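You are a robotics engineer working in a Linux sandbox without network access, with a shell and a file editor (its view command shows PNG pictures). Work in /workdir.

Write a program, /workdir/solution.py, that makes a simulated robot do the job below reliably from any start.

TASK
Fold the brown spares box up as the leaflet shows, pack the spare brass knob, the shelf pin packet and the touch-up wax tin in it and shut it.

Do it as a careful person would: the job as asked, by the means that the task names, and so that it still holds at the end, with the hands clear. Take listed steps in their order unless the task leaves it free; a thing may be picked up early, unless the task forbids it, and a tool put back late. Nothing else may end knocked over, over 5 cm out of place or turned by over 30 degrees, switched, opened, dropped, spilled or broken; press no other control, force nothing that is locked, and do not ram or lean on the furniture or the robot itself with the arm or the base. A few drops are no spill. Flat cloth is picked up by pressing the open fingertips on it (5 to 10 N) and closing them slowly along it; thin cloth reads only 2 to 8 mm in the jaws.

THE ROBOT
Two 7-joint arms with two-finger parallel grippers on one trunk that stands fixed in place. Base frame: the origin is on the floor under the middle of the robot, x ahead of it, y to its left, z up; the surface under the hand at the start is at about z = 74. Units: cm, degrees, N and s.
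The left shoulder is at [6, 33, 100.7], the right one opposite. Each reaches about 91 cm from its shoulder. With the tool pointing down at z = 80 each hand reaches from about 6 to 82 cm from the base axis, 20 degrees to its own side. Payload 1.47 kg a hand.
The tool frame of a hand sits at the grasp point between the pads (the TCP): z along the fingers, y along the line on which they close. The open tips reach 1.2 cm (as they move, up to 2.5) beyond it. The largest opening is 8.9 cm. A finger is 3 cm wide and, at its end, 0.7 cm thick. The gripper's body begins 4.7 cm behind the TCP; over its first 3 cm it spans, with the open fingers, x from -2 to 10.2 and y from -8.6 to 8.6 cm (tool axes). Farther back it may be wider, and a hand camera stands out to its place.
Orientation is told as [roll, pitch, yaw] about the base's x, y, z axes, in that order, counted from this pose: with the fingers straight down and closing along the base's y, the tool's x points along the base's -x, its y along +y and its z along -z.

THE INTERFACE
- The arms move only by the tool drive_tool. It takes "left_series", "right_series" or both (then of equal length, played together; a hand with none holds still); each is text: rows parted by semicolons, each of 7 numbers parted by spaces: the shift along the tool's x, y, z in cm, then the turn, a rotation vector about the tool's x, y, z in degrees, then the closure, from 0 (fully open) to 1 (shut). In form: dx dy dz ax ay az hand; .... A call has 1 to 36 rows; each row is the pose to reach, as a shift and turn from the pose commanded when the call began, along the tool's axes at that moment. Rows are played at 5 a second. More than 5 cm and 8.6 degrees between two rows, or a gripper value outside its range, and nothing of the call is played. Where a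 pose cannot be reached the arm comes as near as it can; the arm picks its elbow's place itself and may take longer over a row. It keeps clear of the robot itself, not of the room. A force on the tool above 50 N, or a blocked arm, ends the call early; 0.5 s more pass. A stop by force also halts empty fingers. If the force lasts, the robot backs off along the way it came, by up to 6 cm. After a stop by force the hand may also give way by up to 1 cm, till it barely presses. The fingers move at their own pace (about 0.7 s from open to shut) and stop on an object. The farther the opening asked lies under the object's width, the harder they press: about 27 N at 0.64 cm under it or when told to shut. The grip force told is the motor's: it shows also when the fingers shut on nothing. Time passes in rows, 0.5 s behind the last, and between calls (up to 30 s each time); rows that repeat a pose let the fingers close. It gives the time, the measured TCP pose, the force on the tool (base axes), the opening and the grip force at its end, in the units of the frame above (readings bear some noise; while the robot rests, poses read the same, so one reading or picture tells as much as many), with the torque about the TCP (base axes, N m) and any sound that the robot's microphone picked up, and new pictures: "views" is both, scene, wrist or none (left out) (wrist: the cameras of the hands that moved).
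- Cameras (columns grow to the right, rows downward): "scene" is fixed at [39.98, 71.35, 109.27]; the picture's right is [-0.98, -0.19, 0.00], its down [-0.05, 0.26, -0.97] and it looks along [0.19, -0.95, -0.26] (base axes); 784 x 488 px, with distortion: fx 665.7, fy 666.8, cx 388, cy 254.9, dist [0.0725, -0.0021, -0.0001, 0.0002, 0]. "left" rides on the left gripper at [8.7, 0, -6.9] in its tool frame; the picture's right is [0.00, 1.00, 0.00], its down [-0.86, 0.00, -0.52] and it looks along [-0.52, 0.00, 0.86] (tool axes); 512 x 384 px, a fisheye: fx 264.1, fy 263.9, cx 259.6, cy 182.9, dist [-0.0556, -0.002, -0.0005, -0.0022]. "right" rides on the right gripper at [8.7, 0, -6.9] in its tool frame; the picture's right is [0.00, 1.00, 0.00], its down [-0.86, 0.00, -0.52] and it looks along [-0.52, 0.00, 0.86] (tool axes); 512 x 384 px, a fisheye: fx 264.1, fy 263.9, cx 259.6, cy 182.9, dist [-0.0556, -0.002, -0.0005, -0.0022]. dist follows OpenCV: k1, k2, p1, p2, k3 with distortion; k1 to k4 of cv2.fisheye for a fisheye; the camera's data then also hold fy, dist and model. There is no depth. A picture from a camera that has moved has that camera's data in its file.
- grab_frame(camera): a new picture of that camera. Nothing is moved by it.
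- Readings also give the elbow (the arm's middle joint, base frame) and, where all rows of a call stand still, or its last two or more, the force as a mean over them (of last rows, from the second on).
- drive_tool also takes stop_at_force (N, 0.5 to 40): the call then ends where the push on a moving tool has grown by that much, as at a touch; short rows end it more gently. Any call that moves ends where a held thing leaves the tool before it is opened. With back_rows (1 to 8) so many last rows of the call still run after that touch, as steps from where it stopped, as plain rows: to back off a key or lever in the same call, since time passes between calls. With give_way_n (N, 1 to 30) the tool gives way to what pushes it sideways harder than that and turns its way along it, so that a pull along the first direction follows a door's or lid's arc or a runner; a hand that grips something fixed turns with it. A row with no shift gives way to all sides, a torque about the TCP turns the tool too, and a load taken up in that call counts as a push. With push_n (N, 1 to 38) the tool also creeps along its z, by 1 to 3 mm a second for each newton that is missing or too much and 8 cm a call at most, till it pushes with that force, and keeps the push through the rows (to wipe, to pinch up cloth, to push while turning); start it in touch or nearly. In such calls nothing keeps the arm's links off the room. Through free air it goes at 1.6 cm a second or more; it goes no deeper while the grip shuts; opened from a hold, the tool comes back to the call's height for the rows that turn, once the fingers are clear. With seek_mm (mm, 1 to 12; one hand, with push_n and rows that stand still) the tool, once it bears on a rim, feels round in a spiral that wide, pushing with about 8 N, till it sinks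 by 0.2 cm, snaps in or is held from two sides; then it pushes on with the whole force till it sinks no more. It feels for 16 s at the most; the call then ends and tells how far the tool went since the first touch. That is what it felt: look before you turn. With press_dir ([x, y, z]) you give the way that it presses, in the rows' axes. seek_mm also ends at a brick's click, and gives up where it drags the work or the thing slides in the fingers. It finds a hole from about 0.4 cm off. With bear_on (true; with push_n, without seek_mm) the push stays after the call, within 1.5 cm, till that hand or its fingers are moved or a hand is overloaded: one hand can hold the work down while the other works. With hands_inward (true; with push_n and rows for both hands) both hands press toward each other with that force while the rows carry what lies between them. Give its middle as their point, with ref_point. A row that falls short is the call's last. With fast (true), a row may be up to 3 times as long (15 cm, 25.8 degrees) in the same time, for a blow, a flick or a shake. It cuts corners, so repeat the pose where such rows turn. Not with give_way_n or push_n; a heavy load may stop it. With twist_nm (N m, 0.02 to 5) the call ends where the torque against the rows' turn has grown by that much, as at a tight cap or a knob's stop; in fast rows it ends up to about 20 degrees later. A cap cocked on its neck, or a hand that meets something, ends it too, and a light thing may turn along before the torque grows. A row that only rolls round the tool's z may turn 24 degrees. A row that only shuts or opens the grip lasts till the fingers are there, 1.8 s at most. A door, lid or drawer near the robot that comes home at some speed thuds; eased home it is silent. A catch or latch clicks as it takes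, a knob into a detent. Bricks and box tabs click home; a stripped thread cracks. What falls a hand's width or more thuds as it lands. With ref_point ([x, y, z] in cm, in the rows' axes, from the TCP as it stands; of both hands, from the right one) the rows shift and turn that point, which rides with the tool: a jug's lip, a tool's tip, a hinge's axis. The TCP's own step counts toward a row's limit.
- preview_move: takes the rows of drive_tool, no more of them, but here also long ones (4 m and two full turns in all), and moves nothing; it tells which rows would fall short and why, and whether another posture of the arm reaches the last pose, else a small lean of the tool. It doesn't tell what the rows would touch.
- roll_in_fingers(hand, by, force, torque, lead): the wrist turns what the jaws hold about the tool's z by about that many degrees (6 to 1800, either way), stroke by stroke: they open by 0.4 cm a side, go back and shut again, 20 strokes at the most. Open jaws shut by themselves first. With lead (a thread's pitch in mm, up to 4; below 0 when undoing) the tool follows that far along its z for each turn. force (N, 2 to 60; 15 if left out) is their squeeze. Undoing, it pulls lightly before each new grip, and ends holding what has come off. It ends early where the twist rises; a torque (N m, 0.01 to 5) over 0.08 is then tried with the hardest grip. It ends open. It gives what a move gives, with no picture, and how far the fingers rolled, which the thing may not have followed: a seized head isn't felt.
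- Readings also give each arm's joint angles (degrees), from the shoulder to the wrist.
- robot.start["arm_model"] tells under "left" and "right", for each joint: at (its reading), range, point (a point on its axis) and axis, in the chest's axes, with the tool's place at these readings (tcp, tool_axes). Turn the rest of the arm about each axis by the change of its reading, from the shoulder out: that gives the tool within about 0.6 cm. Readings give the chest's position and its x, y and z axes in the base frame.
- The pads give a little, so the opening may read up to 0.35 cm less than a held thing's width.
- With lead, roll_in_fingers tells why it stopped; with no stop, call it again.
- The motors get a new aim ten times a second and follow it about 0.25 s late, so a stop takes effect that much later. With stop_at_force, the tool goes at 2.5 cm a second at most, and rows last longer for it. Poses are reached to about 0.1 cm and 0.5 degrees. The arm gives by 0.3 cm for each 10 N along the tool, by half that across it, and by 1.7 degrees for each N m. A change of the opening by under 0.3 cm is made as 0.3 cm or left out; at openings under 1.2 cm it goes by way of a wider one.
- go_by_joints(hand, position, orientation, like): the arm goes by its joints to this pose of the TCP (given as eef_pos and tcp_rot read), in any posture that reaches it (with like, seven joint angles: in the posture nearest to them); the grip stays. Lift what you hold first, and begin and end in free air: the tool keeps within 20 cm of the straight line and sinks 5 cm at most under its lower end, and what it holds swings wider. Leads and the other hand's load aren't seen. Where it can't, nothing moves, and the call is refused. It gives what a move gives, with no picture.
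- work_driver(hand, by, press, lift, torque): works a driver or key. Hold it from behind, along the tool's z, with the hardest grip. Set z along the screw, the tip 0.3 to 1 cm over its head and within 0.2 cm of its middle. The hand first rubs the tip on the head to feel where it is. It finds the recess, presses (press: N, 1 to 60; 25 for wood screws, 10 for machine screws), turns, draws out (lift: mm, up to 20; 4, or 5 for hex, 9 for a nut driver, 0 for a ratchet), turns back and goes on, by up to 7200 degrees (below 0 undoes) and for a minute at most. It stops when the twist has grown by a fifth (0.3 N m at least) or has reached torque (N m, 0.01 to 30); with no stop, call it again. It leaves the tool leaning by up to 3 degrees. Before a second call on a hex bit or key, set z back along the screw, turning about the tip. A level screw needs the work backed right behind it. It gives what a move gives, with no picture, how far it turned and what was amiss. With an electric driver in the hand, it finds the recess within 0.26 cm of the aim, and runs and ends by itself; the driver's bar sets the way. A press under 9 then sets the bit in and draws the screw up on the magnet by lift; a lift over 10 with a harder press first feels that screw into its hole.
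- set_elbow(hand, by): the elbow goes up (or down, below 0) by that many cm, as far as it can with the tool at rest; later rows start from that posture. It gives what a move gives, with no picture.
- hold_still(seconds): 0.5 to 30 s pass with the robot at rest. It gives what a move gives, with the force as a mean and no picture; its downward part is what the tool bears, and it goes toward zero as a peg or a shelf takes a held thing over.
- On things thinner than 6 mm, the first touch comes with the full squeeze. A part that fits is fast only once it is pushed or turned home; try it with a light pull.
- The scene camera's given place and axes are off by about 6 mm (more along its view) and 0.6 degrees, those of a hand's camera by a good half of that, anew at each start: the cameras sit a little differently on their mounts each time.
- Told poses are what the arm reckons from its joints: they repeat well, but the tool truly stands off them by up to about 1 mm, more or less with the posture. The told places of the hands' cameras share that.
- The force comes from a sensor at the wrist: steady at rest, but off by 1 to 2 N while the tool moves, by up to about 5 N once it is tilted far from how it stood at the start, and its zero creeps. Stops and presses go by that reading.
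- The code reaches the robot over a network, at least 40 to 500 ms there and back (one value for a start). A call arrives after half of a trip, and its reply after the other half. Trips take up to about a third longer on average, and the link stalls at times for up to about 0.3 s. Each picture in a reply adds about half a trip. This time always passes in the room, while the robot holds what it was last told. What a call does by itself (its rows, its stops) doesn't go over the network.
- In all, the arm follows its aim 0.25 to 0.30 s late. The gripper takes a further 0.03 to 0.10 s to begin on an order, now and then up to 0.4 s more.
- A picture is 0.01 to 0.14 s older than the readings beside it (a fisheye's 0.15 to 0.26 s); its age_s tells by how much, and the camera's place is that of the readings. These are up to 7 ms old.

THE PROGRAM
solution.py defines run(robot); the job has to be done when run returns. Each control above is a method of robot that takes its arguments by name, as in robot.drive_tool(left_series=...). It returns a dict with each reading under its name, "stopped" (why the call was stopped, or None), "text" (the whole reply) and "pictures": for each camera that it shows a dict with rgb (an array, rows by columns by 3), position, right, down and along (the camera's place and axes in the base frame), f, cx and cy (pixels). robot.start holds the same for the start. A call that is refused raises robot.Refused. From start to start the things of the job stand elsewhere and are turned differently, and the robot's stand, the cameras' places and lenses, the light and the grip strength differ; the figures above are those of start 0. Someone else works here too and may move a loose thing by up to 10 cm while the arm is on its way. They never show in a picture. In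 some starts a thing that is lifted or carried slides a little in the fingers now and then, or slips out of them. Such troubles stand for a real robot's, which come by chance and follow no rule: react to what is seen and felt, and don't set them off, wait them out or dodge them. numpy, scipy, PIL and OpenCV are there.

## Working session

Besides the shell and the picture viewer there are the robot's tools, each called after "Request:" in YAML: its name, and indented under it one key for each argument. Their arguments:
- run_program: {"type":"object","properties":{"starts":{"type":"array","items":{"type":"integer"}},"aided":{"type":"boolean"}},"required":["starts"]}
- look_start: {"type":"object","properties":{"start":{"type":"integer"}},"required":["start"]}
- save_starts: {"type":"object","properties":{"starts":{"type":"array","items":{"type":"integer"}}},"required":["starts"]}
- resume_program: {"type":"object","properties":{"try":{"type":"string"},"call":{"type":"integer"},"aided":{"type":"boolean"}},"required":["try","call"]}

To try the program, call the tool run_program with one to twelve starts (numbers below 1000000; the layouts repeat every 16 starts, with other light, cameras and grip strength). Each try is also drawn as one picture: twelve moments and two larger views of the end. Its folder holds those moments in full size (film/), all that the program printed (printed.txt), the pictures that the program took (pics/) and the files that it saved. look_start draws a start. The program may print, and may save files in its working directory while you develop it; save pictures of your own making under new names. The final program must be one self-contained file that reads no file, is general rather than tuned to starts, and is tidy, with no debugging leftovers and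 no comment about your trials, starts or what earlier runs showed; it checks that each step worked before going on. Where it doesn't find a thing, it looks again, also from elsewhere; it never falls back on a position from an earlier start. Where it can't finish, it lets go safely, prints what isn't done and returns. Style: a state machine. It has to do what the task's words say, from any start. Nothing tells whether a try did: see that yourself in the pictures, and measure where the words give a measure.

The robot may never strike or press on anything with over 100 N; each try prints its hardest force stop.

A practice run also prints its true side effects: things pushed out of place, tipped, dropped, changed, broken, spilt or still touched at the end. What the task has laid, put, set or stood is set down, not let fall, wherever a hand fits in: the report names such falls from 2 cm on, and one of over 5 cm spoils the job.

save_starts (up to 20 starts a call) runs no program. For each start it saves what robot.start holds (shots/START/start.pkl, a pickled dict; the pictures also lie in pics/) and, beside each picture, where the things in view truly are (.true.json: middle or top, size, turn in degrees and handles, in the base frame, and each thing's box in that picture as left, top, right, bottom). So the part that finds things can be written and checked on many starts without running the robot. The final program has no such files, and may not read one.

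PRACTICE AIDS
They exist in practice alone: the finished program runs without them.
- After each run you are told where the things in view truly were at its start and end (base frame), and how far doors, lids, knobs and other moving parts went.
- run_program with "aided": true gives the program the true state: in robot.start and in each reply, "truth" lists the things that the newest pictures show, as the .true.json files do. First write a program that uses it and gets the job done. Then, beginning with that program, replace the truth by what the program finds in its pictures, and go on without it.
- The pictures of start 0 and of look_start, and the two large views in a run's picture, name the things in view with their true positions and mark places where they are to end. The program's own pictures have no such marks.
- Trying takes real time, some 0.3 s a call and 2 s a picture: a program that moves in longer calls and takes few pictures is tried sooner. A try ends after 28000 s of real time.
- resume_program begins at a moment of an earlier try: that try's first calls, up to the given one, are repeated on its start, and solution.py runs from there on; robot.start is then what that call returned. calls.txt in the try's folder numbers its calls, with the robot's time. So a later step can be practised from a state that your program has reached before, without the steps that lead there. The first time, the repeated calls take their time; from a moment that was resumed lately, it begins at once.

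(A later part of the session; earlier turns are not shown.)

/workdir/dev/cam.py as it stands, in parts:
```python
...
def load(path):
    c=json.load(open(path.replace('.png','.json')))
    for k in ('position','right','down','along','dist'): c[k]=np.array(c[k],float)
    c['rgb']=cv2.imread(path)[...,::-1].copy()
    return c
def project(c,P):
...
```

View /workdir/runs/015_start8/film.png

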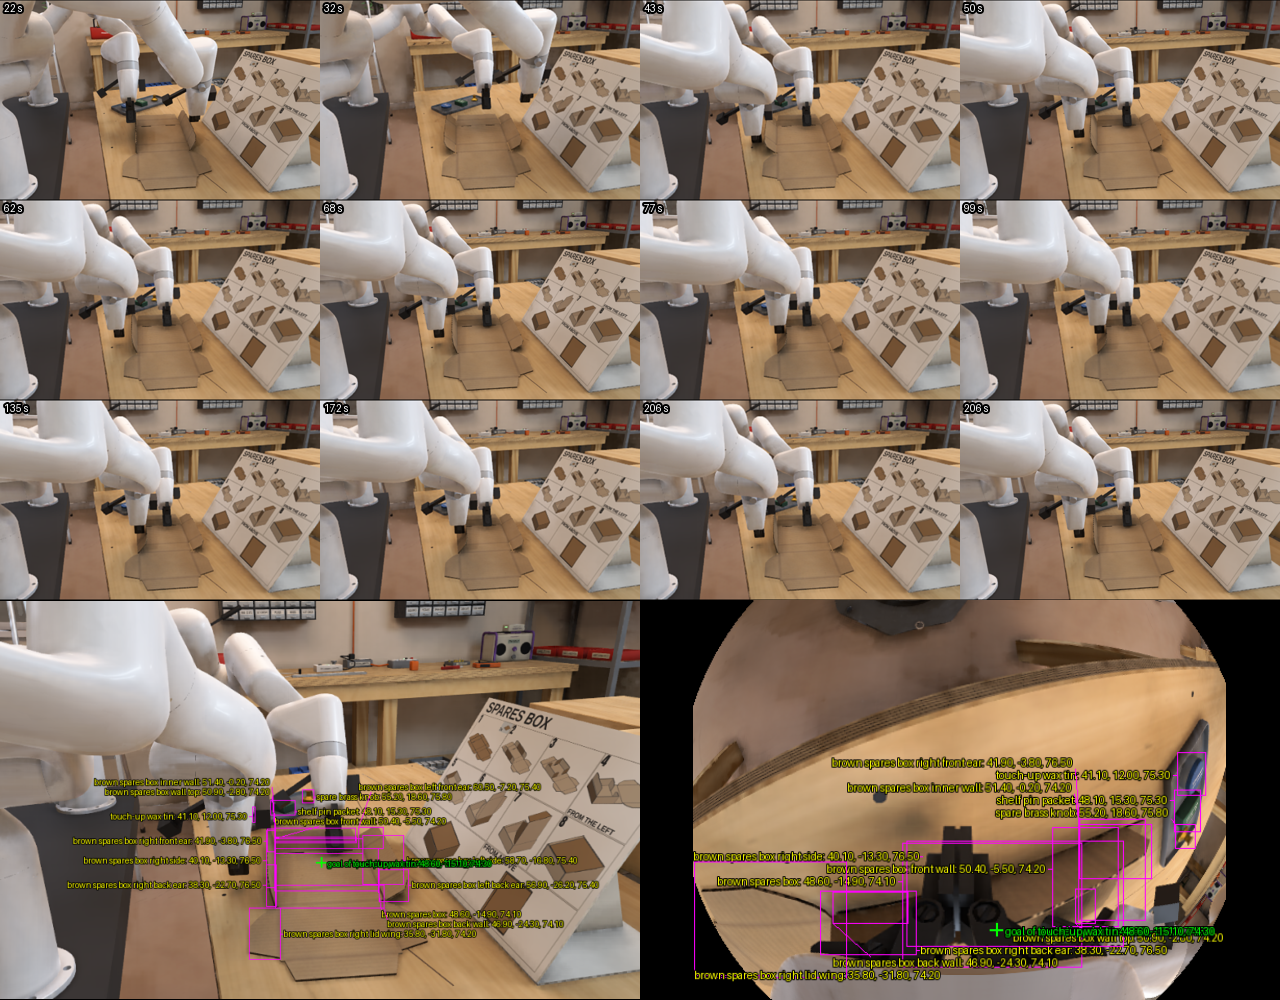

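```bash
cd /workdir; cat > dev/base2.py <<'EOF'
import numpy as np, cv2, pickle
from scipy.spatial.transform import Rotation as Rot
np.set_printoptions(precision=2, suppress=True)
R0 = np.diag([-1., 1., -1.])
HANDS = ('left', 'right')
OPEN = 8.88
def rpy2R(a): return Rot.from_euler('xyz', a, degrees=True).as_matrix() @ R0
def R2rpy(R): return Rot.from_matrix(R @ R0).as_euler('xyz', degrees=True)
def rot(ax, deg): return Rot.from_euler(ax, deg, degrees=True).as_matrix()
def tipz(gap): return 1.2 + np.sqrt(5.5**2 - (3.5465 - (8.88 - gap) / 2)**2) - 4.2039
def clos(gap): return float(np.clip(np.interp(gap, [0, 0.8, 2.21, 4.4, 6.69, 8.88], [1, .9, .75, .5, .25, 0]), 0, 1))
def cosd(a): return np.cos(np.radians(a))
def sind(a): return np.sin(np.radians(a))
def tand(a): return np.tan(np.radians(a))
def ori(yaw=0, rx=0, ry=0): return rot('y', ry) @ rot('x', rx) @ rot('z', yaw + 180) @ R0
def split(R, h):
    z = R[:, 2]; ax = np.cross([0, 0, -1.], z); n = np.linalg.norm(ax)
    sw = ax / max(n, 1e-9) * np.arctan2(n, -z[2])
    Rz = Rot.from_rotvec(-sw).as_matrix() @ R @ R0
    lo = -45 if h == 'left' else -315
    return np.array([*np.degrees(sw[:2]), (np.degrees(np.arctan2(Rz[1, 0], Rz[0, 0])) - lo) % 360 + lo])
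def join(a): return Rot.from_rotvec([a[0], a[1], 0], degrees=True).as_matrix() @ rot('z', a[2]) @ R0
def f2(v): return '(' + ' '.join('%.2f' % x for x in v) + ')'
def f1(v): return '(' + ' '.join('%.1f' % x for x in v) + ')'
class Bot:
    def __init__(s, robot):
        s.r = robot; s.last = robot.start; s.cmd = {}; s.gap = {}; s.zero = {h: np.zeros(3) for h in HANDS}; s.T = {}
        for h in HANDS:
            s.cmd[h] = s.meas(h); s.gap[h] = s.last[h + '_finger_gap']
        s.o = np.zeros(3); s.B = np.eye(3)
    def frame(s, c, yaw): s.o = np.array([c[0], c[1], 74.]); s.B = rot('z', yaw); s.yaw = yaw
    def meas(s, h): return np.array(s.last[h + '_eef_pos']), rpy2R(s.last[h + '_tcp_rot'])
    def F(s, h): return s.B.T @ (np.array(s.last[h + '_ft_force']) - s.zero[h])
    def tare(s, h): s.zero[h] = np.array(s.last[h + '_ft_force'])
    def pose(s, tip, Rb, gap=0, side=0, xo=0, yo=0):
        R = s.B @ Rb
        return (s.o + s.B @ np.array(tip, float) - R @ np.array([xo, side * max(gap, 0) / 2 + yo, tipz(max(gap, 0))]), R, gap)
    def tip(s, h, side=0, xo=0, yo=0):
        p, R = s.meas(h); g = s.last[h + '_finger_gap']
        return s.B.T @ (p + R @ np.array([xo, side * g / 2 + yo, tipz(g)]) - s.o)
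    def dense(s, h, way, step, astep):
        p0, Ra = s.cmd[h]; g0 = s.gap[h]; out = []; a0 = split(Ra, h)
        for p, R, g in way:
            a = split(R, h)
            n = int(max(1, np.ceil(np.linalg.norm(p - p0) / step), np.ceil(np.linalg.norm(a - a0) / astep)))
            out += [(p0 + (p - p0) * k / n, join(a0 + (a - a0) * k / n), g0 + (g - g0) * k / n) for k in range(1, n + 1)]
            p0, a0, g0 = p, a, g
        return out
    def go(s, left=None, right=None, step=3.5, astep=8., views='none', free=False, **kw):
        ways = {h: s.dense(h, w if isinstance(w, list) else [w], step, astep) for h, w in (('left', left), ('right', right)) if w is not None}
        n = max(len(w) for w in ways.values())
        for w in ways.values(): w += [w[-1]] * (n - len(w))
        i = 0
        while i < n:
            j = min(n, i + 36); args = {}
            while any(Rot.from_matrix(s.cmd[h][1].T @ x[1]).magnitude() > 2.9 for h, w in ways.items() for x in w[i:j]): j -= 1
            for h, w in ways.items():
                p0, Ra = s.cmd[h]
                args[h + '_series'] = ';'.join(' '.join('%.4f' % v for v in [*(Ra.T @ (p - p0)), *Rot.from_matrix(Ra.T @ R).as_rotvec(degrees=True), clos(g)]) for p, R, g in w[i:j])
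            s.last = s.r.drive_tool(**args, views=views if j == n else 'none', **kw)
            ex = [l for l in s.extra() if l.strip()]
            if any('click' in l or 'short' in l or 'thud' in l for l in ex): print('  >>', ex)
            for h, w in ways.items():
                s.cmd[h] = w[j - 1][:2]; s.gap[h] = w[j - 1][2]
                if s.last['stopped']: s.cmd[h] = s.meas(h)
                elif free and np.linalg.norm(s.meas(h)[0] - s.cmd[h][0]) > 0.7 and j == n: print('OFF', h, s.meas(h)[0] - s.cmd[h][0], f1(s.F(h)))
            if s.last['stopped']:
                if 'stop_at_force' not in kw: print('STOPPED', s.last['stopped'])
                break
            i = j
        if free:
            for h in ways: s.cmd[h] = s.meas(h); s.tare(h)
        return s.last
    def wait(s, t): s.last = s.r.hold_still(seconds=t)
    def extra(s): return [l for l in s.last['text'].split('\n') if not l.startswith(('left_', 'right_', 'chest', 'clock', 'left joints', 'right joints'))]
def sync(b, h):
    p, R = b.meas(h); f = R.T @ (np.array(b.last[h + '_ft_force']) - b.zero[h])
    b.cmd[h] = (p - R @ (f * [0.018, 0.018, 0.035]), b.cmd[h][1])
def hold(b, h, force=15):
    p, R = b.cmd[h]
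    b.go(**{h: [(p, R, b.gap[h])]*5}, push_n=force, press_dir=list(R.T @ [0,0,-1.]), bear_on=True); sync(b, h)
def shift(b, h, d, gap=None): p, R = b.cmd[h]; return (p + b.B @ np.array(d, float), R, b.gap[h] if gap is None else gap)
def rise(b, h, z=12, gap=None): b.go(**{h: shift(b, h, [0, 0, max(0.1, z - b.tip(h)[2])], gap)}, free=True)
def holdat(b, h, xy, R, force=20, z=0.3):
    b.go(**{h: b.pose([*xy, 12], R, 0)}, free=True); b.go(**{h: b.pose([*xy, z + 0.53 * np.sqrt(1 - R[2, 2]**2) + 0.4], R, 0)}, step=2); hold(b, h, force)
def look(b, *names, cams=('scene',), fr=False):
    out = {}; box = ''
    ab = lambda n: ''.join(w[0] for w in n.replace('brown spares box ', '').split()).upper()
    for c in cams:
        r = b.r.grab_frame(camera=c)
        for t in r.get('truth', []):
            b.T[t['name']] = t
            if 'now' in t: out[ab(t['name'])] = round(t['now'])
            if t['name'] == 'brown spares box':
                box = ' box=%s %s %s' % (t['centre'], t['yaw'], t['tilt'])
                if fr: b.frame(t['centre'], t['yaw'] % 360)
    return ' '.join(f'{k}={v}' for k, v in sorted(out.items()) if k in names or not names) + box
def fing(Rb, d):
    """side index of the finger that lies toward box direction d"""
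    return 1 if Rb[:, 1] @ np.array(d, float) > 0 else -1
EOF
cat > dev/steps.py <<'EOF'
def fold_side(b, h, sx, R, y, a0=25, top=131):
    f = fing(R, [sx, 0, 0])
    def P(a):
        if a < 85: x = 8.15 + 4.82 * cosd(a) + 0.15 * sind(a); z = max(0.6, 4.82 * sind(a) - 1.2)
        else: r = 3.9; x = 8.15 + r * cosd(a) + 0.15 * sind(a); z = 0.15 + r * sind(a) - 0.15 * cosd(a)
        return b.pose([sx * x, y, z], R, OPEN, f)
    b.go(**{h: b.pose([sx * 13.6, y, 7], R, OPEN, f)}, free=True)
    b.go(**{h: b.pose([sx * 13.6, y, 0.9], R, OPEN, f)}, step=2)
    b.go(**{h: [P(a) for a in np.linspace(a0, top + 3, 14)]}, step=1.0)
    print('side', sx, f1(b.F(h)), look(b, 'RS', 'LS')); b.wait(5)
    b.go(**{h: [P(a) for a in np.linspace(top, 65, 6)] + [b.pose([sx * 11, y, 7], R, OPEN, f)]}, step=1.5)
def fold_ear(b, h, sx, sy, R, top=165):
    f = fing(R, [-sx, 0, 0]); r = 4.0 if sy < 0 else 3.7; z = 2.0
    def P(a):
        x = 8.5 - r * sind(a) + 0.15 * cosd(a) + (1.2 if a < 90 else 0) * min(1, (90 - a) / 30); y = 6.82 + r * cosd(a) + 0.15 * sind(a) + 1.5
        return b.pose([sx * x, sy * y, z], R, OPEN, f)
    b.go(**{h: b.pose([sx * 12.5, sy * (8.32 + r), 7.5], R, OPEN, f)}, free=True)
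    b.go(**{h: b.pose([sx * 12.5, sy * (8.32 + r), z], R, OPEN, f)}, step=2)
    nm = ('R' if sx > 0 else 'L') + ('B' if sy > 0 else 'F') + 'E'; sd = nm[0] + 'S'
    b.go(**{h: [P(a) for a in np.linspace(0, 90, 8)]}, step=1.0)
    print(nm, f1(b.F(h)), look(b, nm, sd))
    b.go(**{h: [P(a) for a in np.linspace(100, 140, 4)]}, step=1.0)
    d = r - 0.1; g = 0.3 + d * tand(180 - top); y = sy * (6.82 - d + 1.5)
    b.go(**{h: b.pose([sx * (8.3 - 3.0), y, z], R, 4.0, f)}, step=0.6)
    b.go(**{h: b.pose([sx * (8.3 - g), y, z], R, g, f)}, step=0.4)
    print(nm, f1(b.F(h)), b.last[h + '_finger_gap'], b.last[h + '_gripper_force'], look(b, nm, sd)); b.wait(5)
    b.go(**{h: [b.pose([sx * (8.3 - 3.2), y, z], R, 5.5, f), b.pose([sx * (8.3 - 3.2), y, 7.5], R, 5.5, f)]}, step=1.0)
    print(nm, look(b, nm, sd))
EOF
cat > dev/x.py <<'EOF'
def run(robot):
    b = Bot(robot); print(look(b, fr=True))
    b.go(left=shift(b,'left',[1,0,9]),right=shift(b,'right',[-1,0,9]),free=True)
    b.go(right=b.pose([-6,16,14],ori(0,-25)),left=b.pose([6,-14,16],ori(0,0)),free=True)
    holdat(b,'right',[0,10],ori(0,-25),25); print(f1(b.F('right')))
    L=ori(-90)
    b.go(left=b.pose([6,-14,16],L,OPEN),free=True); print(b.last['left_joint angles'])
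    fold_side(b,'left',1,L,-4); fold_side(b,'left',-1,L,-4); print(look(b))
    fold_ear(b,'left',1,-1,L); fold_ear(b,'left',-1,-1,L,150); print(look(b))
EOF
cat > mk.sh <<'EOF'
cat dev/base2.py dev/steps.py dev/x.py > solution.py
EOF
sh mk.sh
```

```text
(no output)
```

Request:
resume_program:
  try: "013_start8"
  call: 21
  aided: true

```text
start 8: the program ran to its end; ended at 111 s after 44 calls; force stops 0; side effects: spares box back is still touched; picture: runs/016_start8/film.png
truly, at the start (base frame, cm): brown spares box middle [48.3, -14.8, 74.1], turned 169.0 degrees; spare brass knob middle [55.2, 18.6, 75.8], turned 115.0 degrees; brown spares box inside top [48.2, -14.9, 74.3], turned 169.0 degrees; shelf pin packet middle [48.1, 15.3, 75.3], turned 121.0 degrees; touch-up wax tin middle [41.1, 12.0, 75.3], turned 115.0 degrees; brown spares box right side middle [37.9, -12.7, 74.1], turned to -0.0 degrees (shut 90.0, open 0.0); brown spares box front wall middle [50.2, -5.4, 74.1], turned to -0.0 degrees (shut 90.0, open 0.0); spares dish middle [48.1, 15.3, 74.7], turned 115.0 degrees; brown spares box back wall middle [46.4, -24.1, 74.1], turned to -0.0 degrees (shut 90.0, open 0.0); brown spares box right front ear middle [39.9, -3.1, 74.1], turned to -0.0 degrees (shut 90.0, open 0.0); brown spares box right back ear middle [36.0, -22.0, 74.1], turned to 0.0 degrees (shut 90.0, open 0.0); brown spares box wall top middle [50.7, -2.7, 74.1], turned to -0.0 degrees (shut 90.0, open 0.0); brown spares box left side middle [58.6, -16.8, 74.1], turned to -0.0 degrees (shut 90.0, open 0.0); brown spares box inner wall middle [51.2, 0.0, 74.1], turned to 0.0 degrees (shut 90.0, open 0.0); brown spares box left front ear middle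 [60.5, -7.3, 74.1], turned to -0.0 degrees (shut 90.0, open 0.0); brown spares box left back ear middle [56.7, -26.2, 74.1], turned to 0.0 degrees (shut 90.0, open 0.0)
truly, at the end (base frame, cm): brown spares box middle [48.6, -14.5, 74.1], turned 168.0 degrees; spare brass knob middle [55.2, 18.6, 75.8], turned 115.0 degrees; brown spares box inside top [48.6, -14.7, 74.3], turned 168.0 degrees; shelf pin packet middle [48.1, 15.3, 75.3], turned 121.0 degrees; touch-up wax tin middle [41.1, 12.0, 75.3], turned 115.0 degrees; brown spares box back wall middle [46.6, -23.9, 74.1], turned to -0.0 degrees (shut 90.0, open 0.0); brown spares box lid middle [44.7, -32.7, 74.2], turned to 0.2 degrees (shut 90.0, open 0.0); brown spares box right back ear middle [37.8, -21.9, 76.4], turned to 0.0 degrees (shut 90.0, open 0.0); brown spares box left back ear middle [56.6, -26.0, 75.4], turned to -0.0 degrees (shut 90.0, open 0.0); brown spares box left lid wing middle [53.9, -35.0, 74.2], turned to 0.0 degrees (shut 90.0, open 0.0); brown spares box right lid wing middle [35.4, -31.0, 74.2], turned to 0.0 degrees (shut 90.0, open 0.0); brown spares box right front ear middle [43.7, -7.0, 77.4], turned to 100.2 degrees (shut 90.0, open 0.0); brown spares box right side middle [39.8, -12.6, 76.4], turned to 68.7 degrees (shut 90.0, open 0.0); brown spares box left side middle [58.6, -16.7, 75.4], turned to 30.8 degrees (shut 90.0, open 0.0); brown spares box lid flap middle [42.9, -41.1, 74.2], turned to -0.0 degrees (shut 90.0, open 0.0); brown spares box front wall middle [50.6, -5.1, 74.2], turned to 0.0 degrees (shut 90.0, open 0.0)
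truly, parts that move: brown spares box right side turns from 90 (shut) to 0 (open) degrees: -0 at the start, -0 to 127.6 on the way, 68.7 at the end; brown spares box front wall turns from 90 (shut) to 0 (open) degrees: -0 at the start, -0 to -0 on the way, 0 at the end; brown spares box back wall turns from 90 (shut) to 0 (open) degrees: -0 at the start, -0 to -0 on the way, -0 at the end; brown spares box right front ear turns from 90 (shut) to 0 (open) degrees: -0 at the start, -0 to 170.6 on the way, 100.2 at the end; brown spares box right back ear turns from 90 (shut) to 0 (open) degrees: 0 at the start, 0 to 0 on the way, 0 at the end; brown spares box wall top turns from 90 (shut) to 0 (open) degrees: -0 at the start, -0 to -0 on the way, -0 at the end; brown spares box left side turns from 90 (shut) to 0 (open) degrees: -0 at the start, -0 to 30.9 on the way, 30.8 at the end; brown spares box inner wall turns from 90 (shut) to 0 (open) degrees: 0 at the start, 0 to 0 on the way, -0 at the end
BW=0 FW=0 LBE=0 LFE=0 LLW=0 LS=31 RBE=0 RFE=0 RS=42 WT=0 box=[48.3, -14.6, 74.2] 169.0 0
(7.6 3.8 25.8)
[163.0, -21.7, -117.0, 112.2, -22.7, 59.7, 135.1]
side 1 (3.5 -0.1 0.9) RS=127 box=[48.6, -14.5, 74.1] 168.0 0
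  >> ['left hand out of reach, approached as far as the arm can: row 2 (row 2: joint 1 at its end (1 is at the shoulder); short by 0.5 cm and 0.0 degrees)']
OFF left [-9.77  2.    0.06] (-0.2 0.3 0.2)
  >> ['left hand out of reach, approached as far as the arm can: row 1 (row 1: joint 1 at its end (1 is at the shoulder); short by 1.8 cm and 0.0 degrees)']
side -1 (0.1 -0.4 -0.1) LS=31 RS=74 box=[48.6, -14.5, 74.1] 168.0 0
BW=0 FW=0 L=0 LBE=0 LF=0 LLW=0 LS=31 RBE=0 RFE=0 RLW=0 RS=74 box=[48.6, -14.5, 74.1] 168.0 0
OFF left [-9.74  1.86  5.97] (0.0 -0.2 -0.2)
RFE (0.6 -1.1 0.1) RFE=95 RS=83 box=[48.6, -14.5, 74.1] 168.0 0
RFE (0.4 0.6 0.1) 1.19 1.3 RFE=170 RS=85 box=[48.6, -14.5, 74.1] 168.0 0
RFE RFE=100 RS=69 box=[48.6, -14.5, 74.1] 168.0 0
  >> ['left hand out of reach, approached as far as the arm can: row 5 (row 5: joint 1 at its end (1 is at the shoulder); short by 1.6 cm and 0.0 degrees)']
OFF left [-11.38  -1.33   0.35] (0.3 0.3 0.0)
  >> ['left hand out of reach, approached as far as the arm can: row 1 (row 1: joint 1 at its end (1 is at the shoulder); short by 1.6 cm and 0.0 degrees)']
LFE (-0.1 -0.4 0.1)  box=[48.6, -14.5, 74.1] 168.0 0
  >> ['left hand out of reach, approached as far as the arm can: row 3 (row 3: joint 1 at its end (1 is at the shoulder); short by 1.1 cm and 0.0 degrees)']
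LFE (-0.1 -0.3 0.1) 2.52 0.0 LS=31 box=[48.6, -14.5, 74.1] 168.0 0
LFE LS=31 box=[48.6, -14.5, 74.1] 168.0 0
BW=0 FW=0 L=0 LBE=0 LF=0 LLW=0 LS=31 RBE=0 RFE=100 RLW=0 RS=69 box=[48.6, -14.5, 74.1] 168.0 0
```

```bash
cd /workdir; python3 -c "
import pickle
s=pickle.load(open('shots/8/start.pkl','rb'))
for h in ('left','right'):
    m=s['arm_model'][h]
    print(h, type(m), m.keys() if isinstance(m,dict) else '')
    for k,v in m.items():
        if isinstance(v,list) and isinstance(v[0],dict):
            for j in v: print(j)
        else: print(k,v)
print([k for k in s])
"
```

```text
left <class 'dict'> dict_keys(['at', 'range', 'point', 'axis', 'slides', 'tcp', 'tool_axes'])
at [76.7, -28.8, -59.87, 123.39, -25.76, 73.69, -152.08]
range [[-175.0, 175.0], [-116.0, 118.0], [-175.0, 175.0], [-3.0, 181.0], [-175.0, 175.0], [-95.0, 178.0], [-175.0, 175.0]]
point [[6.0, 33.0, 0.0], [6.0, 33.0, 0.0], [2.75, 46.74, 25.67], [7.7, 45.54, 26.94], [40.06, 32.2, 24.04], [40.06, 32.2, 24.04], [46.78, 28.64, 14.35]]
axis [[0.0, 0.0, -1.0], [0.9732, 0.2301, 0.0], [0.1109, -0.4689, -0.8763], [0.3142, 0.853, -0.4167], [-0.8482, 0.4494, 0.2804], [0.4683, 0.8836, 0.0005], [-0.0007, -0.0002, 1.0]]
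slides [False, False, False, False, False, False, False]
tcp [46.79, 28.65, -0.63]
tool_axes [[-1.0, 0.0, -0.0007], [0.0, 1.0, 0.0002], [0.0007, 0.0002, -1.0]]
right <class 'dict'> dict_keys(['at', 'range', 'point', 'axis', 'slides', 'tcp', 'tool_axes'])
at [58.25, -10.43, -28.87, 119.01, -5.33, 70.23, -148.47]
range [[-175.0, 175.0], [-116.0, 118.0], [-175.0, 175.0], [-3.0, 181.0], [-175.0, 175.0], [-95.0, 178.0], [-175.0, 175.0]]
point [[6.0, -33.0, 0.0], [6.0, -33.0, 0.0], [3.21, -37.51, 28.82], [7.74, -35.0, 29.65], [37.8, -17.36, 25.32], [37.8, -17.36, 25.32], [44.27, -13.38, 15.62]]
axis [[0.0, 0.0, 1.0], [-0.8504, 0.5262, 0.0], [-0.0953, -0.154, 0.9835], [-0.4948, 0.8646, 0.0874], [0.8016, 0.493, -0.3383], [-0.5239, 0.8518, -0.0001], [0.0, -0.0001, -1.0]]
slides [False, False, False, False, False, False, False]
tcp [44.27, -13.38, 0.64]
tool_axes [[-1.0, -0.0011, 0.0], [-0.0011, 1.0, -0.0001], [0.0, -0.0001, -1.0]]
['stopped', 'text', 'clock', 'left_eef_pos', 'left_tcp_rot', 'left_ft_force', 'left_torque', 'left_finger_gap', 'left_gripper_force', 'left_joint angles', 'left_elbow', 'right_eef_pos', 'right_tcp_rot', 'right_ft_force', 'right_torque', 'right_finger_gap', 'right_gripper_force', 'right_joint angles', 'right_elbow', 'chest position', 'chest axes', 'pictures', 'arm_model']
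```

View /workdir/runs/016_start8/film.png

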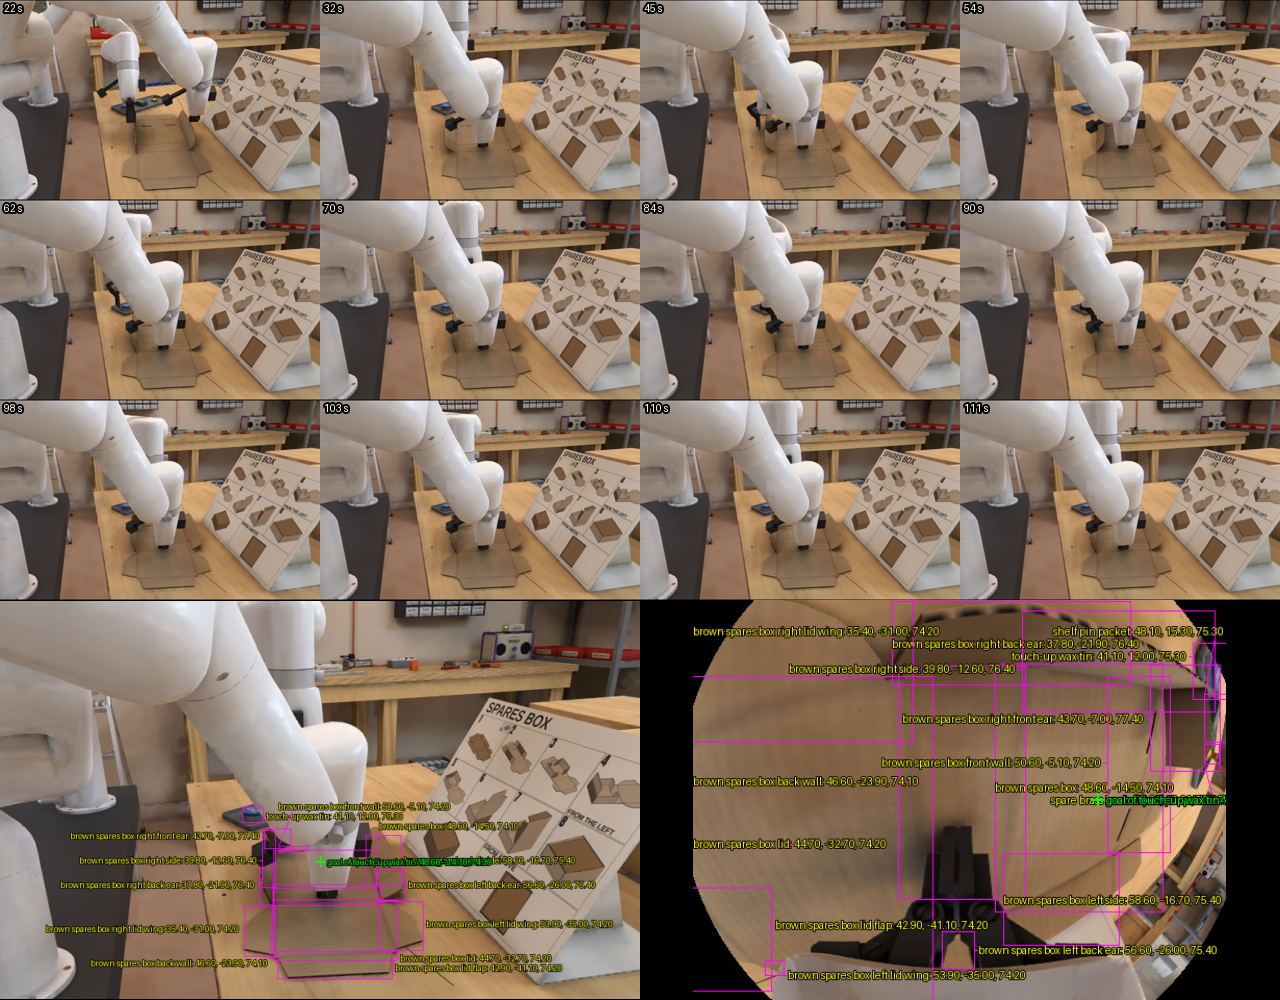

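```bash
cd /workdir; cat > dev/kin.py <<'EOF'
import numpy as np, pickle
from scipy.spatial.transform import Rotation as Rot
from scipy.optimize import least_squares
exec(open('/workdir/dev/base2.py').read())
S=pickle.load(open('/workdir/shots/8/start.pkl','rb'))
def fk(h,q,pts=False):
    m=S['arm_model'][h]; R=np.eye(3); t=np.zeros(3); P=[]
    for a,p,ax,x in zip(m['at'],m['point'],m['axis'],q):
        p=np.array(p); P.append(R@p+t)
        r=Rot.from_rotvec(np.array(ax)/np.linalg.norm(ax)*np.radians(x-a)).as_matrix()
        t=R@(p-r@p)+t; R=R@r
    c=np.array([0,0,100.7])
    out=(R@np.array(m['tcp'])+t+c, R@np.array(m['tool_axes']).T)
    return out+(np.array(P)+c,) if pts else out
def ik(h,p,R,like,w=0.002):
    m=S['arm_model'][h]; lo,hi=np.array(m['range']).T
    def f(q):
        a,B=fk(h,q); return np.r_[a-p,Rot.from_matrix(B@R.T).as_rotvec(degrees=True)*0.3,w*(q-like)]
    r=least_squares(f,np.clip(like,lo+1,hi-1),bounds=(lo,hi))
    return r.x,np.linalg.norm(r.fun[:6])
if __name__=='__main__':
    b=Bot.__new__(Bot)
    for c in ([48,-15],[61,-15]):
      b.frame(c,180)
      for h,tip,O,j7 in (('left',[12,-4,1],ori(-90),130),('left',[-13,-4,1],ori(-90),130),('left',[-13,-11,1],ori(90),-50),('left',[14,0,0],ori(0,25),-140),('left',[0,-18,0],ori(0,25),-140),
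                  ('right',[-14,0,0],ori(0,-25),-140),('right',[0,10,0],ori(0,-25),-140),('right',[-13,11,1],ori(90),100),('right',[13,11,1],ori(90),100),('right',[-13,11,1],ori(-90),-70)):
        p,R,_=b.pose(tip,O); q,e=ik(h,p,R,np.array([0,40,30,90,0,60,j7.real],float))
        print(c,h,tip,np.round(split(R,h)),np.round(q),round(e,2),np.round(fk(h,q,1)[2][3]))
EOF
python3 dev/kin.py
```

```text
[48, -15] left [12, -4, 1] [  0.   0. 270.] [ 29.  31.  28. 113. -22.  41. 161.] 0.0 [ 22.  21. 123.]
[48, -15] left [-13, -4, 1] [  0.   0. 270.] [ 30.  64.  18.  51. -18.  67. 135.] 0.0 [ 30.  17. 109.]
[48, -15] left [-13, -11, 1] [ 0.  0. 90.] [ 21.  53.  20.  73. -19.  57. -46.] 0.0 [ 30.  22. 114.]
[48, -15] left [14, 0, 0] [-25.   0.  -0.] [  23.   32.   32.  129.   -1.    4. -130.] 0.0 [ 22.  23. 123.]
[48, -15] left [0, -18, 0] [-25.   0.  -0.] [ -19.   34.   46.  130.   -2.   15. -157.] 0.0 [ 26.  36. 123.]
[48, -15] right [-14, 0, 0] [25. -0.  0.] [ -24.   44.   38.  106.   -1.   35. -174.] 0.0 [ 29. -40. 119.]
[48, -15] right [0, 10, 0] [25. -0.  0.] [ -65.   36.   62.  139.  -14.   27. -175.] 0.0 [ 18. -49. 123.]
[48, -15] right [-13, 11, 1] [   0.    0. -270.] [ -6.  32.  15. 108. -12.  41. 105.] 0.0 [ 26. -34. 123.]
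[48, -15] right [13, 11, 1] [   0.    0. -270.] [ -6.  -8.  21. 164.   7.  24.  99.] 0.0 [  7. -31. 130.]
[48, -15] right [-13, 11, 1] [  0.   0. -90.] [ -8.  32.  17. 108. -14.  42. -74.] 0.0 [ 26. -34. 123.]
[61, -15] left [12, -4, 1] [  0.   0. 270.] [ 27.  44.  23.  90. -21.  50. 148.] 0.0 [ 26.  20. 118.]
[61, -15] left [-13, -4, 1] [  0.   0. 270.] [ 33.  81.   0.  23.  -0.  63. 123.] 5.01 [ 31.  17. 100.]
[61, -15] left [-13, -11, 1] [ 0.  0. 90.] [ 28.  80.   1.  23.  -1.  70. -61.] 2.87 [ 32.  19. 101.]
[61, -15] left [14, 0, 0] [-25.   0.  -0.] [  15.   43.   32.  108.   -6.   18. -138.] 0.0 [ 28.  24. 119.]
[61, -15] left [0, -18, 0] [-25.   0.  -0.] [  -9.   47.   37.  101.   -4.   31. -161.] 0.0 [ 31.  34. 117.]
[61, -15] right [-14, 0, 0] [25. -0.  0.] [  -9.   66.   31.   59.   -4.   57. -174.] 0.0 [ 35. -35. 108.]
[61, -15] right [0, 10, 0] [25. -0.  0.] [ -44.   48.   48.  109.  -14.   39. -175.] 0.0 [ 26. -47. 118.]
[61, -15] right [-13, 11, 1] [   0.    0. -270.] [ -2.  57.  13.  64. -13.  60. 102.] 0.0 [ 33. -33. 112.]
[61, -15] right [13, 11, 1] [   0.    0. -270.] [ -9.  13.  18. 138.  -8.  30. 106.] 0.0 [ 18. -33. 128.]
[61, -15] right [-13, 11, 1] [  0.   0. -90.] [ -3.  57.  15.  64. -14.  61. -78.] 0.0 [ 33. -33. 112.]
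```

```bash
cd /workdir; cat > dev/top.py <<'EOF'
import sys,json,numpy as np,cv2
sys.path.insert(0,'dev'); from cam import *
tiles=[]
for s in range(16):
    res=3; xs=np.arange(110,20,-1/res); ys=np.arange(60,-70,-1/res)
    P=np.stack([xs[:,None]+0*ys,ys[None]+0*xs[:,None],74+0*xs[:,None]*ys],-1)
    best=np.full(P.shape[:2],-9.); img=np.zeros(P.shape,np.uint8)
    for n in ('left','right'):
        c=load(f'shots/{s}/pics/000_{n}.png'); uv=project(c,P).astype(np.float32)
        im=cv2.remap(c['rgb'],uv[...,0],uv[...,1],cv2.INTER_LINEAR)
        ok=im.sum(-1)>60; sc=np.where(ok,-np.abs(P[...,1]-c['position'][1])/100,-5)
        m=sc>best; img[m]=im[m]; best[m]=sc[m]
    for x in range(30,110,10): cv2.line(img,(0,int((110-x)*res)),(8 if x%50 else 20,int((110-x)*res)),(255,255,0),1)
    for y in range(-60,60,10): cv2.line(img,(int((60-y)*res),0),(int((60-y)*res),8 if y else 20),(255,255,0),1)
    cv2.putText(img,str(s),(22,22),0,0.7,(0,255,0),2); tiles.append(img)
    T={}
    for n in ('left','right','scene'):
        for t in json.load(open(f'shots/{s}/pics/000_{n}.true.json'))['things']: T[t['name']]=t
    d=T['spares dish']; b=T['brown spares box']; a=np.radians(d['yaw']); u=np.array([np.cos(a),np.sin(a)]); v=np.array([-u[1],u[0]])
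    C=np.array([np.array(d['centre'][:2])+i*5.5*u+j*12.5*v for i in(-1,1) for j in (-1,1)])
    print(s,b['centre'][:2],b['yaw']%360,'dish',d['centre'][:2],d['yaw'],'ymin %.1f at x %.1f'%(C[:,1].min(),C[C[:,1].argmin(),0]),[k for k in T if not k.startswith(('brown','spare','shelf','touch'))])
cv2.imwrite('v/top.png',np.vstack([np.hstack(tiles[i:i+4]) for i in range(0,16,4)])[...,::-1])
EOF
python3 dev/top.py
```

```text
0 [60.2, -16.4] 159.0 dish [63.0, 12.1] -113.0 ymin 2.2 at x 72.4 []
1 [45.5, -24.7] 198.0 dish [54.0, 15.3] -147.0 ymin 1.8 at x 56.2 []
2 [63.5, -9.5] 149.0 dish [66.6, 28.4] -73.0 ymin 19.5 at x 56.3 []
3 [57.3, -7.0] 182.0 dish [61.0, 26.9] -147.0 ymin 13.4 at x 63.2 []
4 [59.5, -12.4] 216.0 dish [58.8, 19.9] 132.0 ymin 7.4 at x 53.2 []Traceback (most recent call last):
  File "/workdir/dev/top.py", line 19, in <module>
    d=T['spares dish']; b=T['brown spares box']; a=np.radians(d['yaw']); u=np.array([np.cos(a),np.sin(a)]); v=np.array([-u[1],u[0]])
      ~^^^^^^^^^^^^^^^
KeyError: 'spares dish'
```

View /workdir/v/top.png

```text
The path /workdir/v/top.png does not exist. Please provide a valid path.
```

```bash
cd /workdir; sed -i "s/    d=T\['spares dish'\];/    if 'spares dish' not in T: print(s,'no dish',[(k,v['centre'],v['yaw']) for k,v in T.items() if not k.startswith('brown')]); continue\n    d=T['spares dish'];/" dev/top.py; python3 dev/top.py
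```

```text
0 [60.2, -16.4] 159.0 dish [63.0, 12.1] -113.0 ymin 2.2 at x 72.4 []
1 [45.5, -24.7] 198.0 dish [54.0, 15.3] -147.0 ymin 1.8 at x 56.2 []
2 [63.5, -9.5] 149.0 dish [66.6, 28.4] -73.0 ymin 19.5 at x 56.3 []
3 [57.3, -7.0] 182.0 dish [61.0, 26.9] -147.0 ymin 13.4 at x 63.2 []
4 [59.5, -12.4] 216.0 dish [58.8, 19.9] 132.0 ymin 7.4 at x 53.2 []
5 no dish [('spare brass knob', [58.5, 37.2, 75.8], -162.0), ('shelf pin packet', [60.9, 29.7, 75.3], -156.0), ('touch-up wax tin', [63.3, 22.3, 75.3], -162.0)]
6 [65.0, -4.3] 182.0 dish [58.9, 27.4] -7.0 ymin 14.3 at x 62.8 []
7 [64.2, -5.4] 197.0 dish [69.7, 24.4] 126.0 ymin 12.6 at x 62.8 []
8 [48.3, -14.8] 169.0 dish [48.1, 15.3] 115.0 ymin 5.0 at x 39.1 []
9 no dish [('spare brass knob', [72.8, 30.0, 75.8], -114.0), ('shelf pin packet', [80.0, 26.9, 75.3], -108.0), ('touch-up wax tin', [87.1, 23.7, 75.3], -114.0)]
10 no dish [('spare brass knob', [44.4, 35.4, 75.8], 177.0), ('shelf pin packet', [44.0, 27.6, 75.3], -177.0), ('touch-up wax tin', [43.6, 19.8, 75.3], 177.0)]
11 [52.0, -18.9] 206.0 dish [62.0, 16.5] 1.0 ymin 3.9 at x 56.7 []
12 [49.3, -12.8] 156.0 dish [53.1, 15.6] -58.0 ymin 4.3 at x 45.4 []
13 no dish [('spare brass knob', [38.4, 24.5, 75.8], -95.0), ('shelf pin packet', [46.2, 23.8, 75.3], -89.0), ('touch-up wax tin', [54.0, 23.1, 75.3], -95.0)]
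14 no dish [('spare brass knob', [55.7, 39.3, 75.8], -165.0), ('shelf pin packet', [57.7, 31.8, 75.3], -159.0), ('touch-up wax tin', [59.8, 24.3, 75.3], -165.0)]
15 no dish [('spare brass knob', [62.5, 17.3, 75.8], -49.0), ('shelf pin packet', [68.4, 22.4, 75.3], -43.0), ('touch-up wax tin', [74.3, 27.5, 75.3], -49.0)]
```

View /workdir/v/top.png

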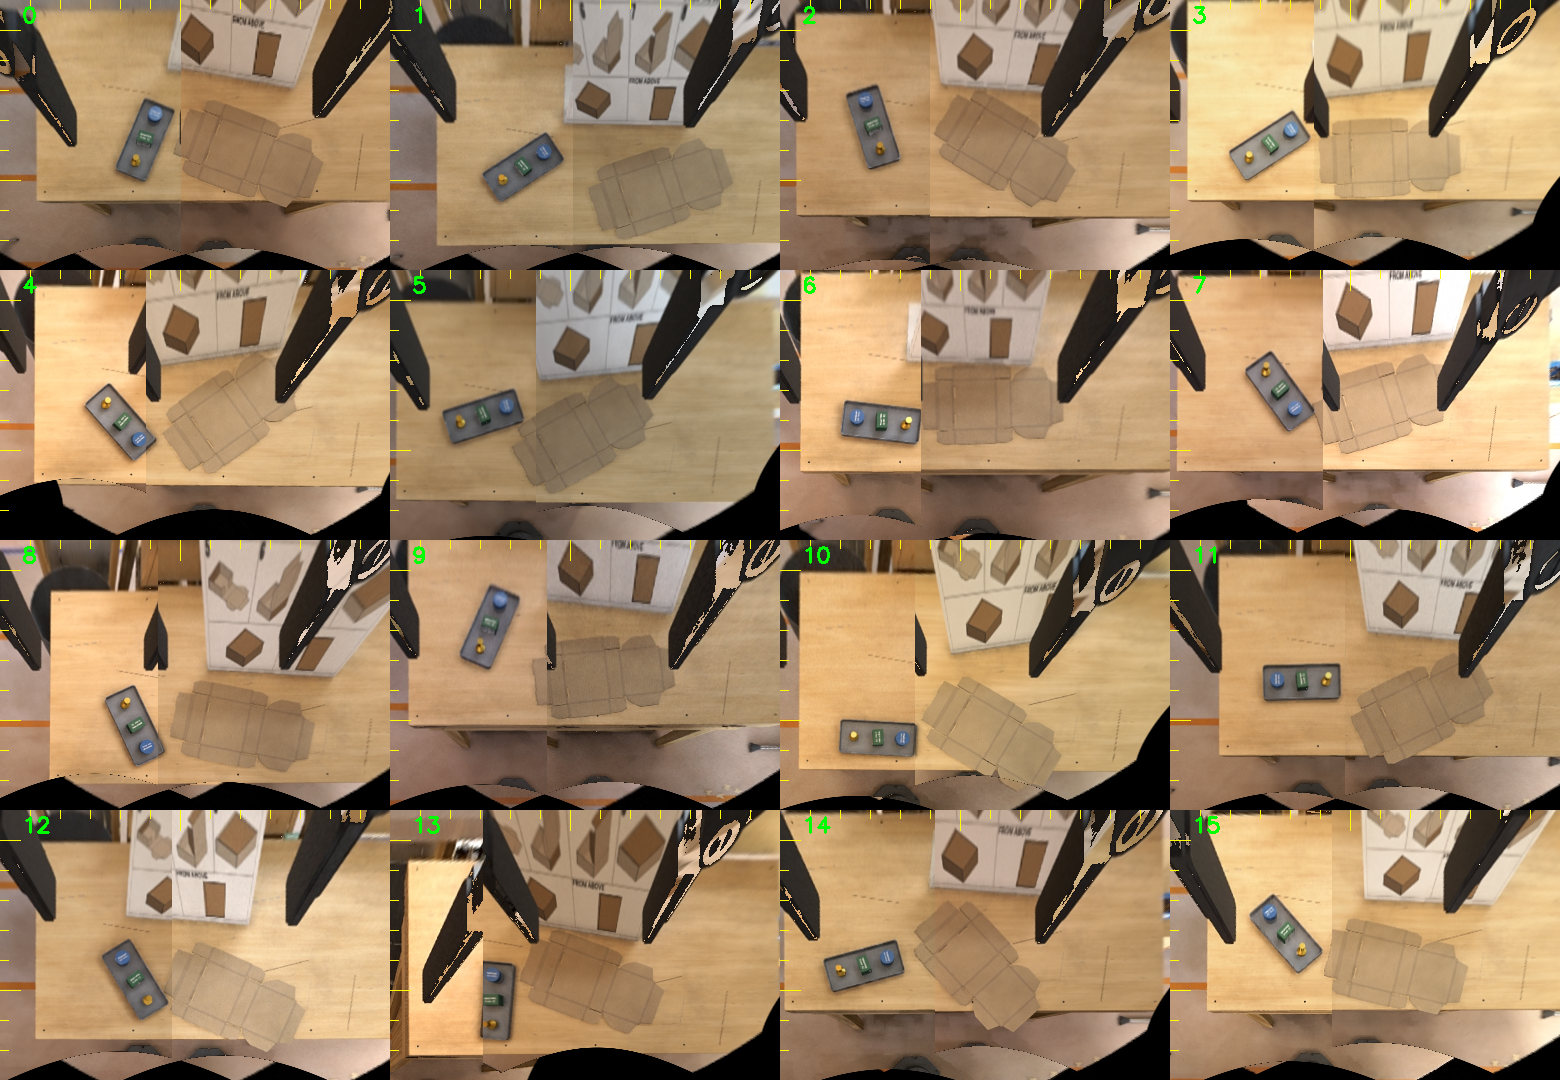

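```bash
cd /workdir; cat >> dev/base2.py <<'EOF'
def joints(b, h, pose, j7):
    p, R, g = pose
    b.last = b.r.go_by_joints(hand=h, position=list(map(float, p)), orientation=list(map(float, R2rpy(R))), like=[-10, 35, 35, 110, -10, 50, j7])
    b.cmd[h] = b.meas(h); b.tare(h); print('joints', h, b.last[h + '_joint angles'], b.last['stopped'])
EOF
python3 - <<'EOF'
import re
s=open('/workdir/dev/steps.py').read()
s=s.replace("return b.pose([sx * x, y, z], R, OPEN, f)\n    b.go(**{h: b.pose([sx * 13.6","return b.pose([sx * x, y, z + zl], R, OPEN, f)\n    zl = 1.5 * abs(R[2, 0]) * 0.8\n    b.go(**{h: b.pose([sx * 13.6")
s=s.replace("[sx * 13.6, y, 0.9]","[sx * 13.6, y, 1.1]")
open('/workdir/dev/steps.py','w').write(s)
EOF
cat > dev/x.py <<'EOF'
def run(robot):
    b = Bot(robot); print(look(b, fr=True))
    b.go(left=shift(b,'left',[1,0,12]),right=shift(b,'right',[-1,0,12]),free=True)
    L=ori(90,20); R=ori(-90,-20)
    b.go(right=b.pose([-6,16,18],ori(0,-25)),left=b.pose([6,-14,18],ori(0,0)),free=True)
    joints(b,'left',b.pose([4,-16,18],L),-50); joints(b,'right',b.pose([0,18,18],ori(-30,-25)),-140)
    holdat(b,'right',[0,10],ori(-30,-25),25); print(f1(b.F('right')))
    fold_side(b,'left',1,L,-3); fold_side(b,'left',-1,L,-3); print(look(b),b.last['left_joint angles'])
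    fold_ear(b,'left',1,-1,L,158); fold_ear(b,'left',-1,-1,L,150); print(look(b))
    b.go(left=b.pose([0,-12,12],L,0),free=True); rise(b,'right')
    b.go(right=b.pose([0,16,14],R,OPEN),free=True)
    holdat(b,'left',[0,-10],ori(30,25),25); print(look(b,fr=True))
    fold_ear(b,'right',1,1,R,155); fold_ear(b,'right',-1,1,R,155); print(look(b))
    rise(b,'left'); b.go(right=b.pose([0,25,20],R,OPEN),free=True); print(look(b,cams=('scene','left','right')))
EOF
sh mk.sh
```

```text
(no output)
```

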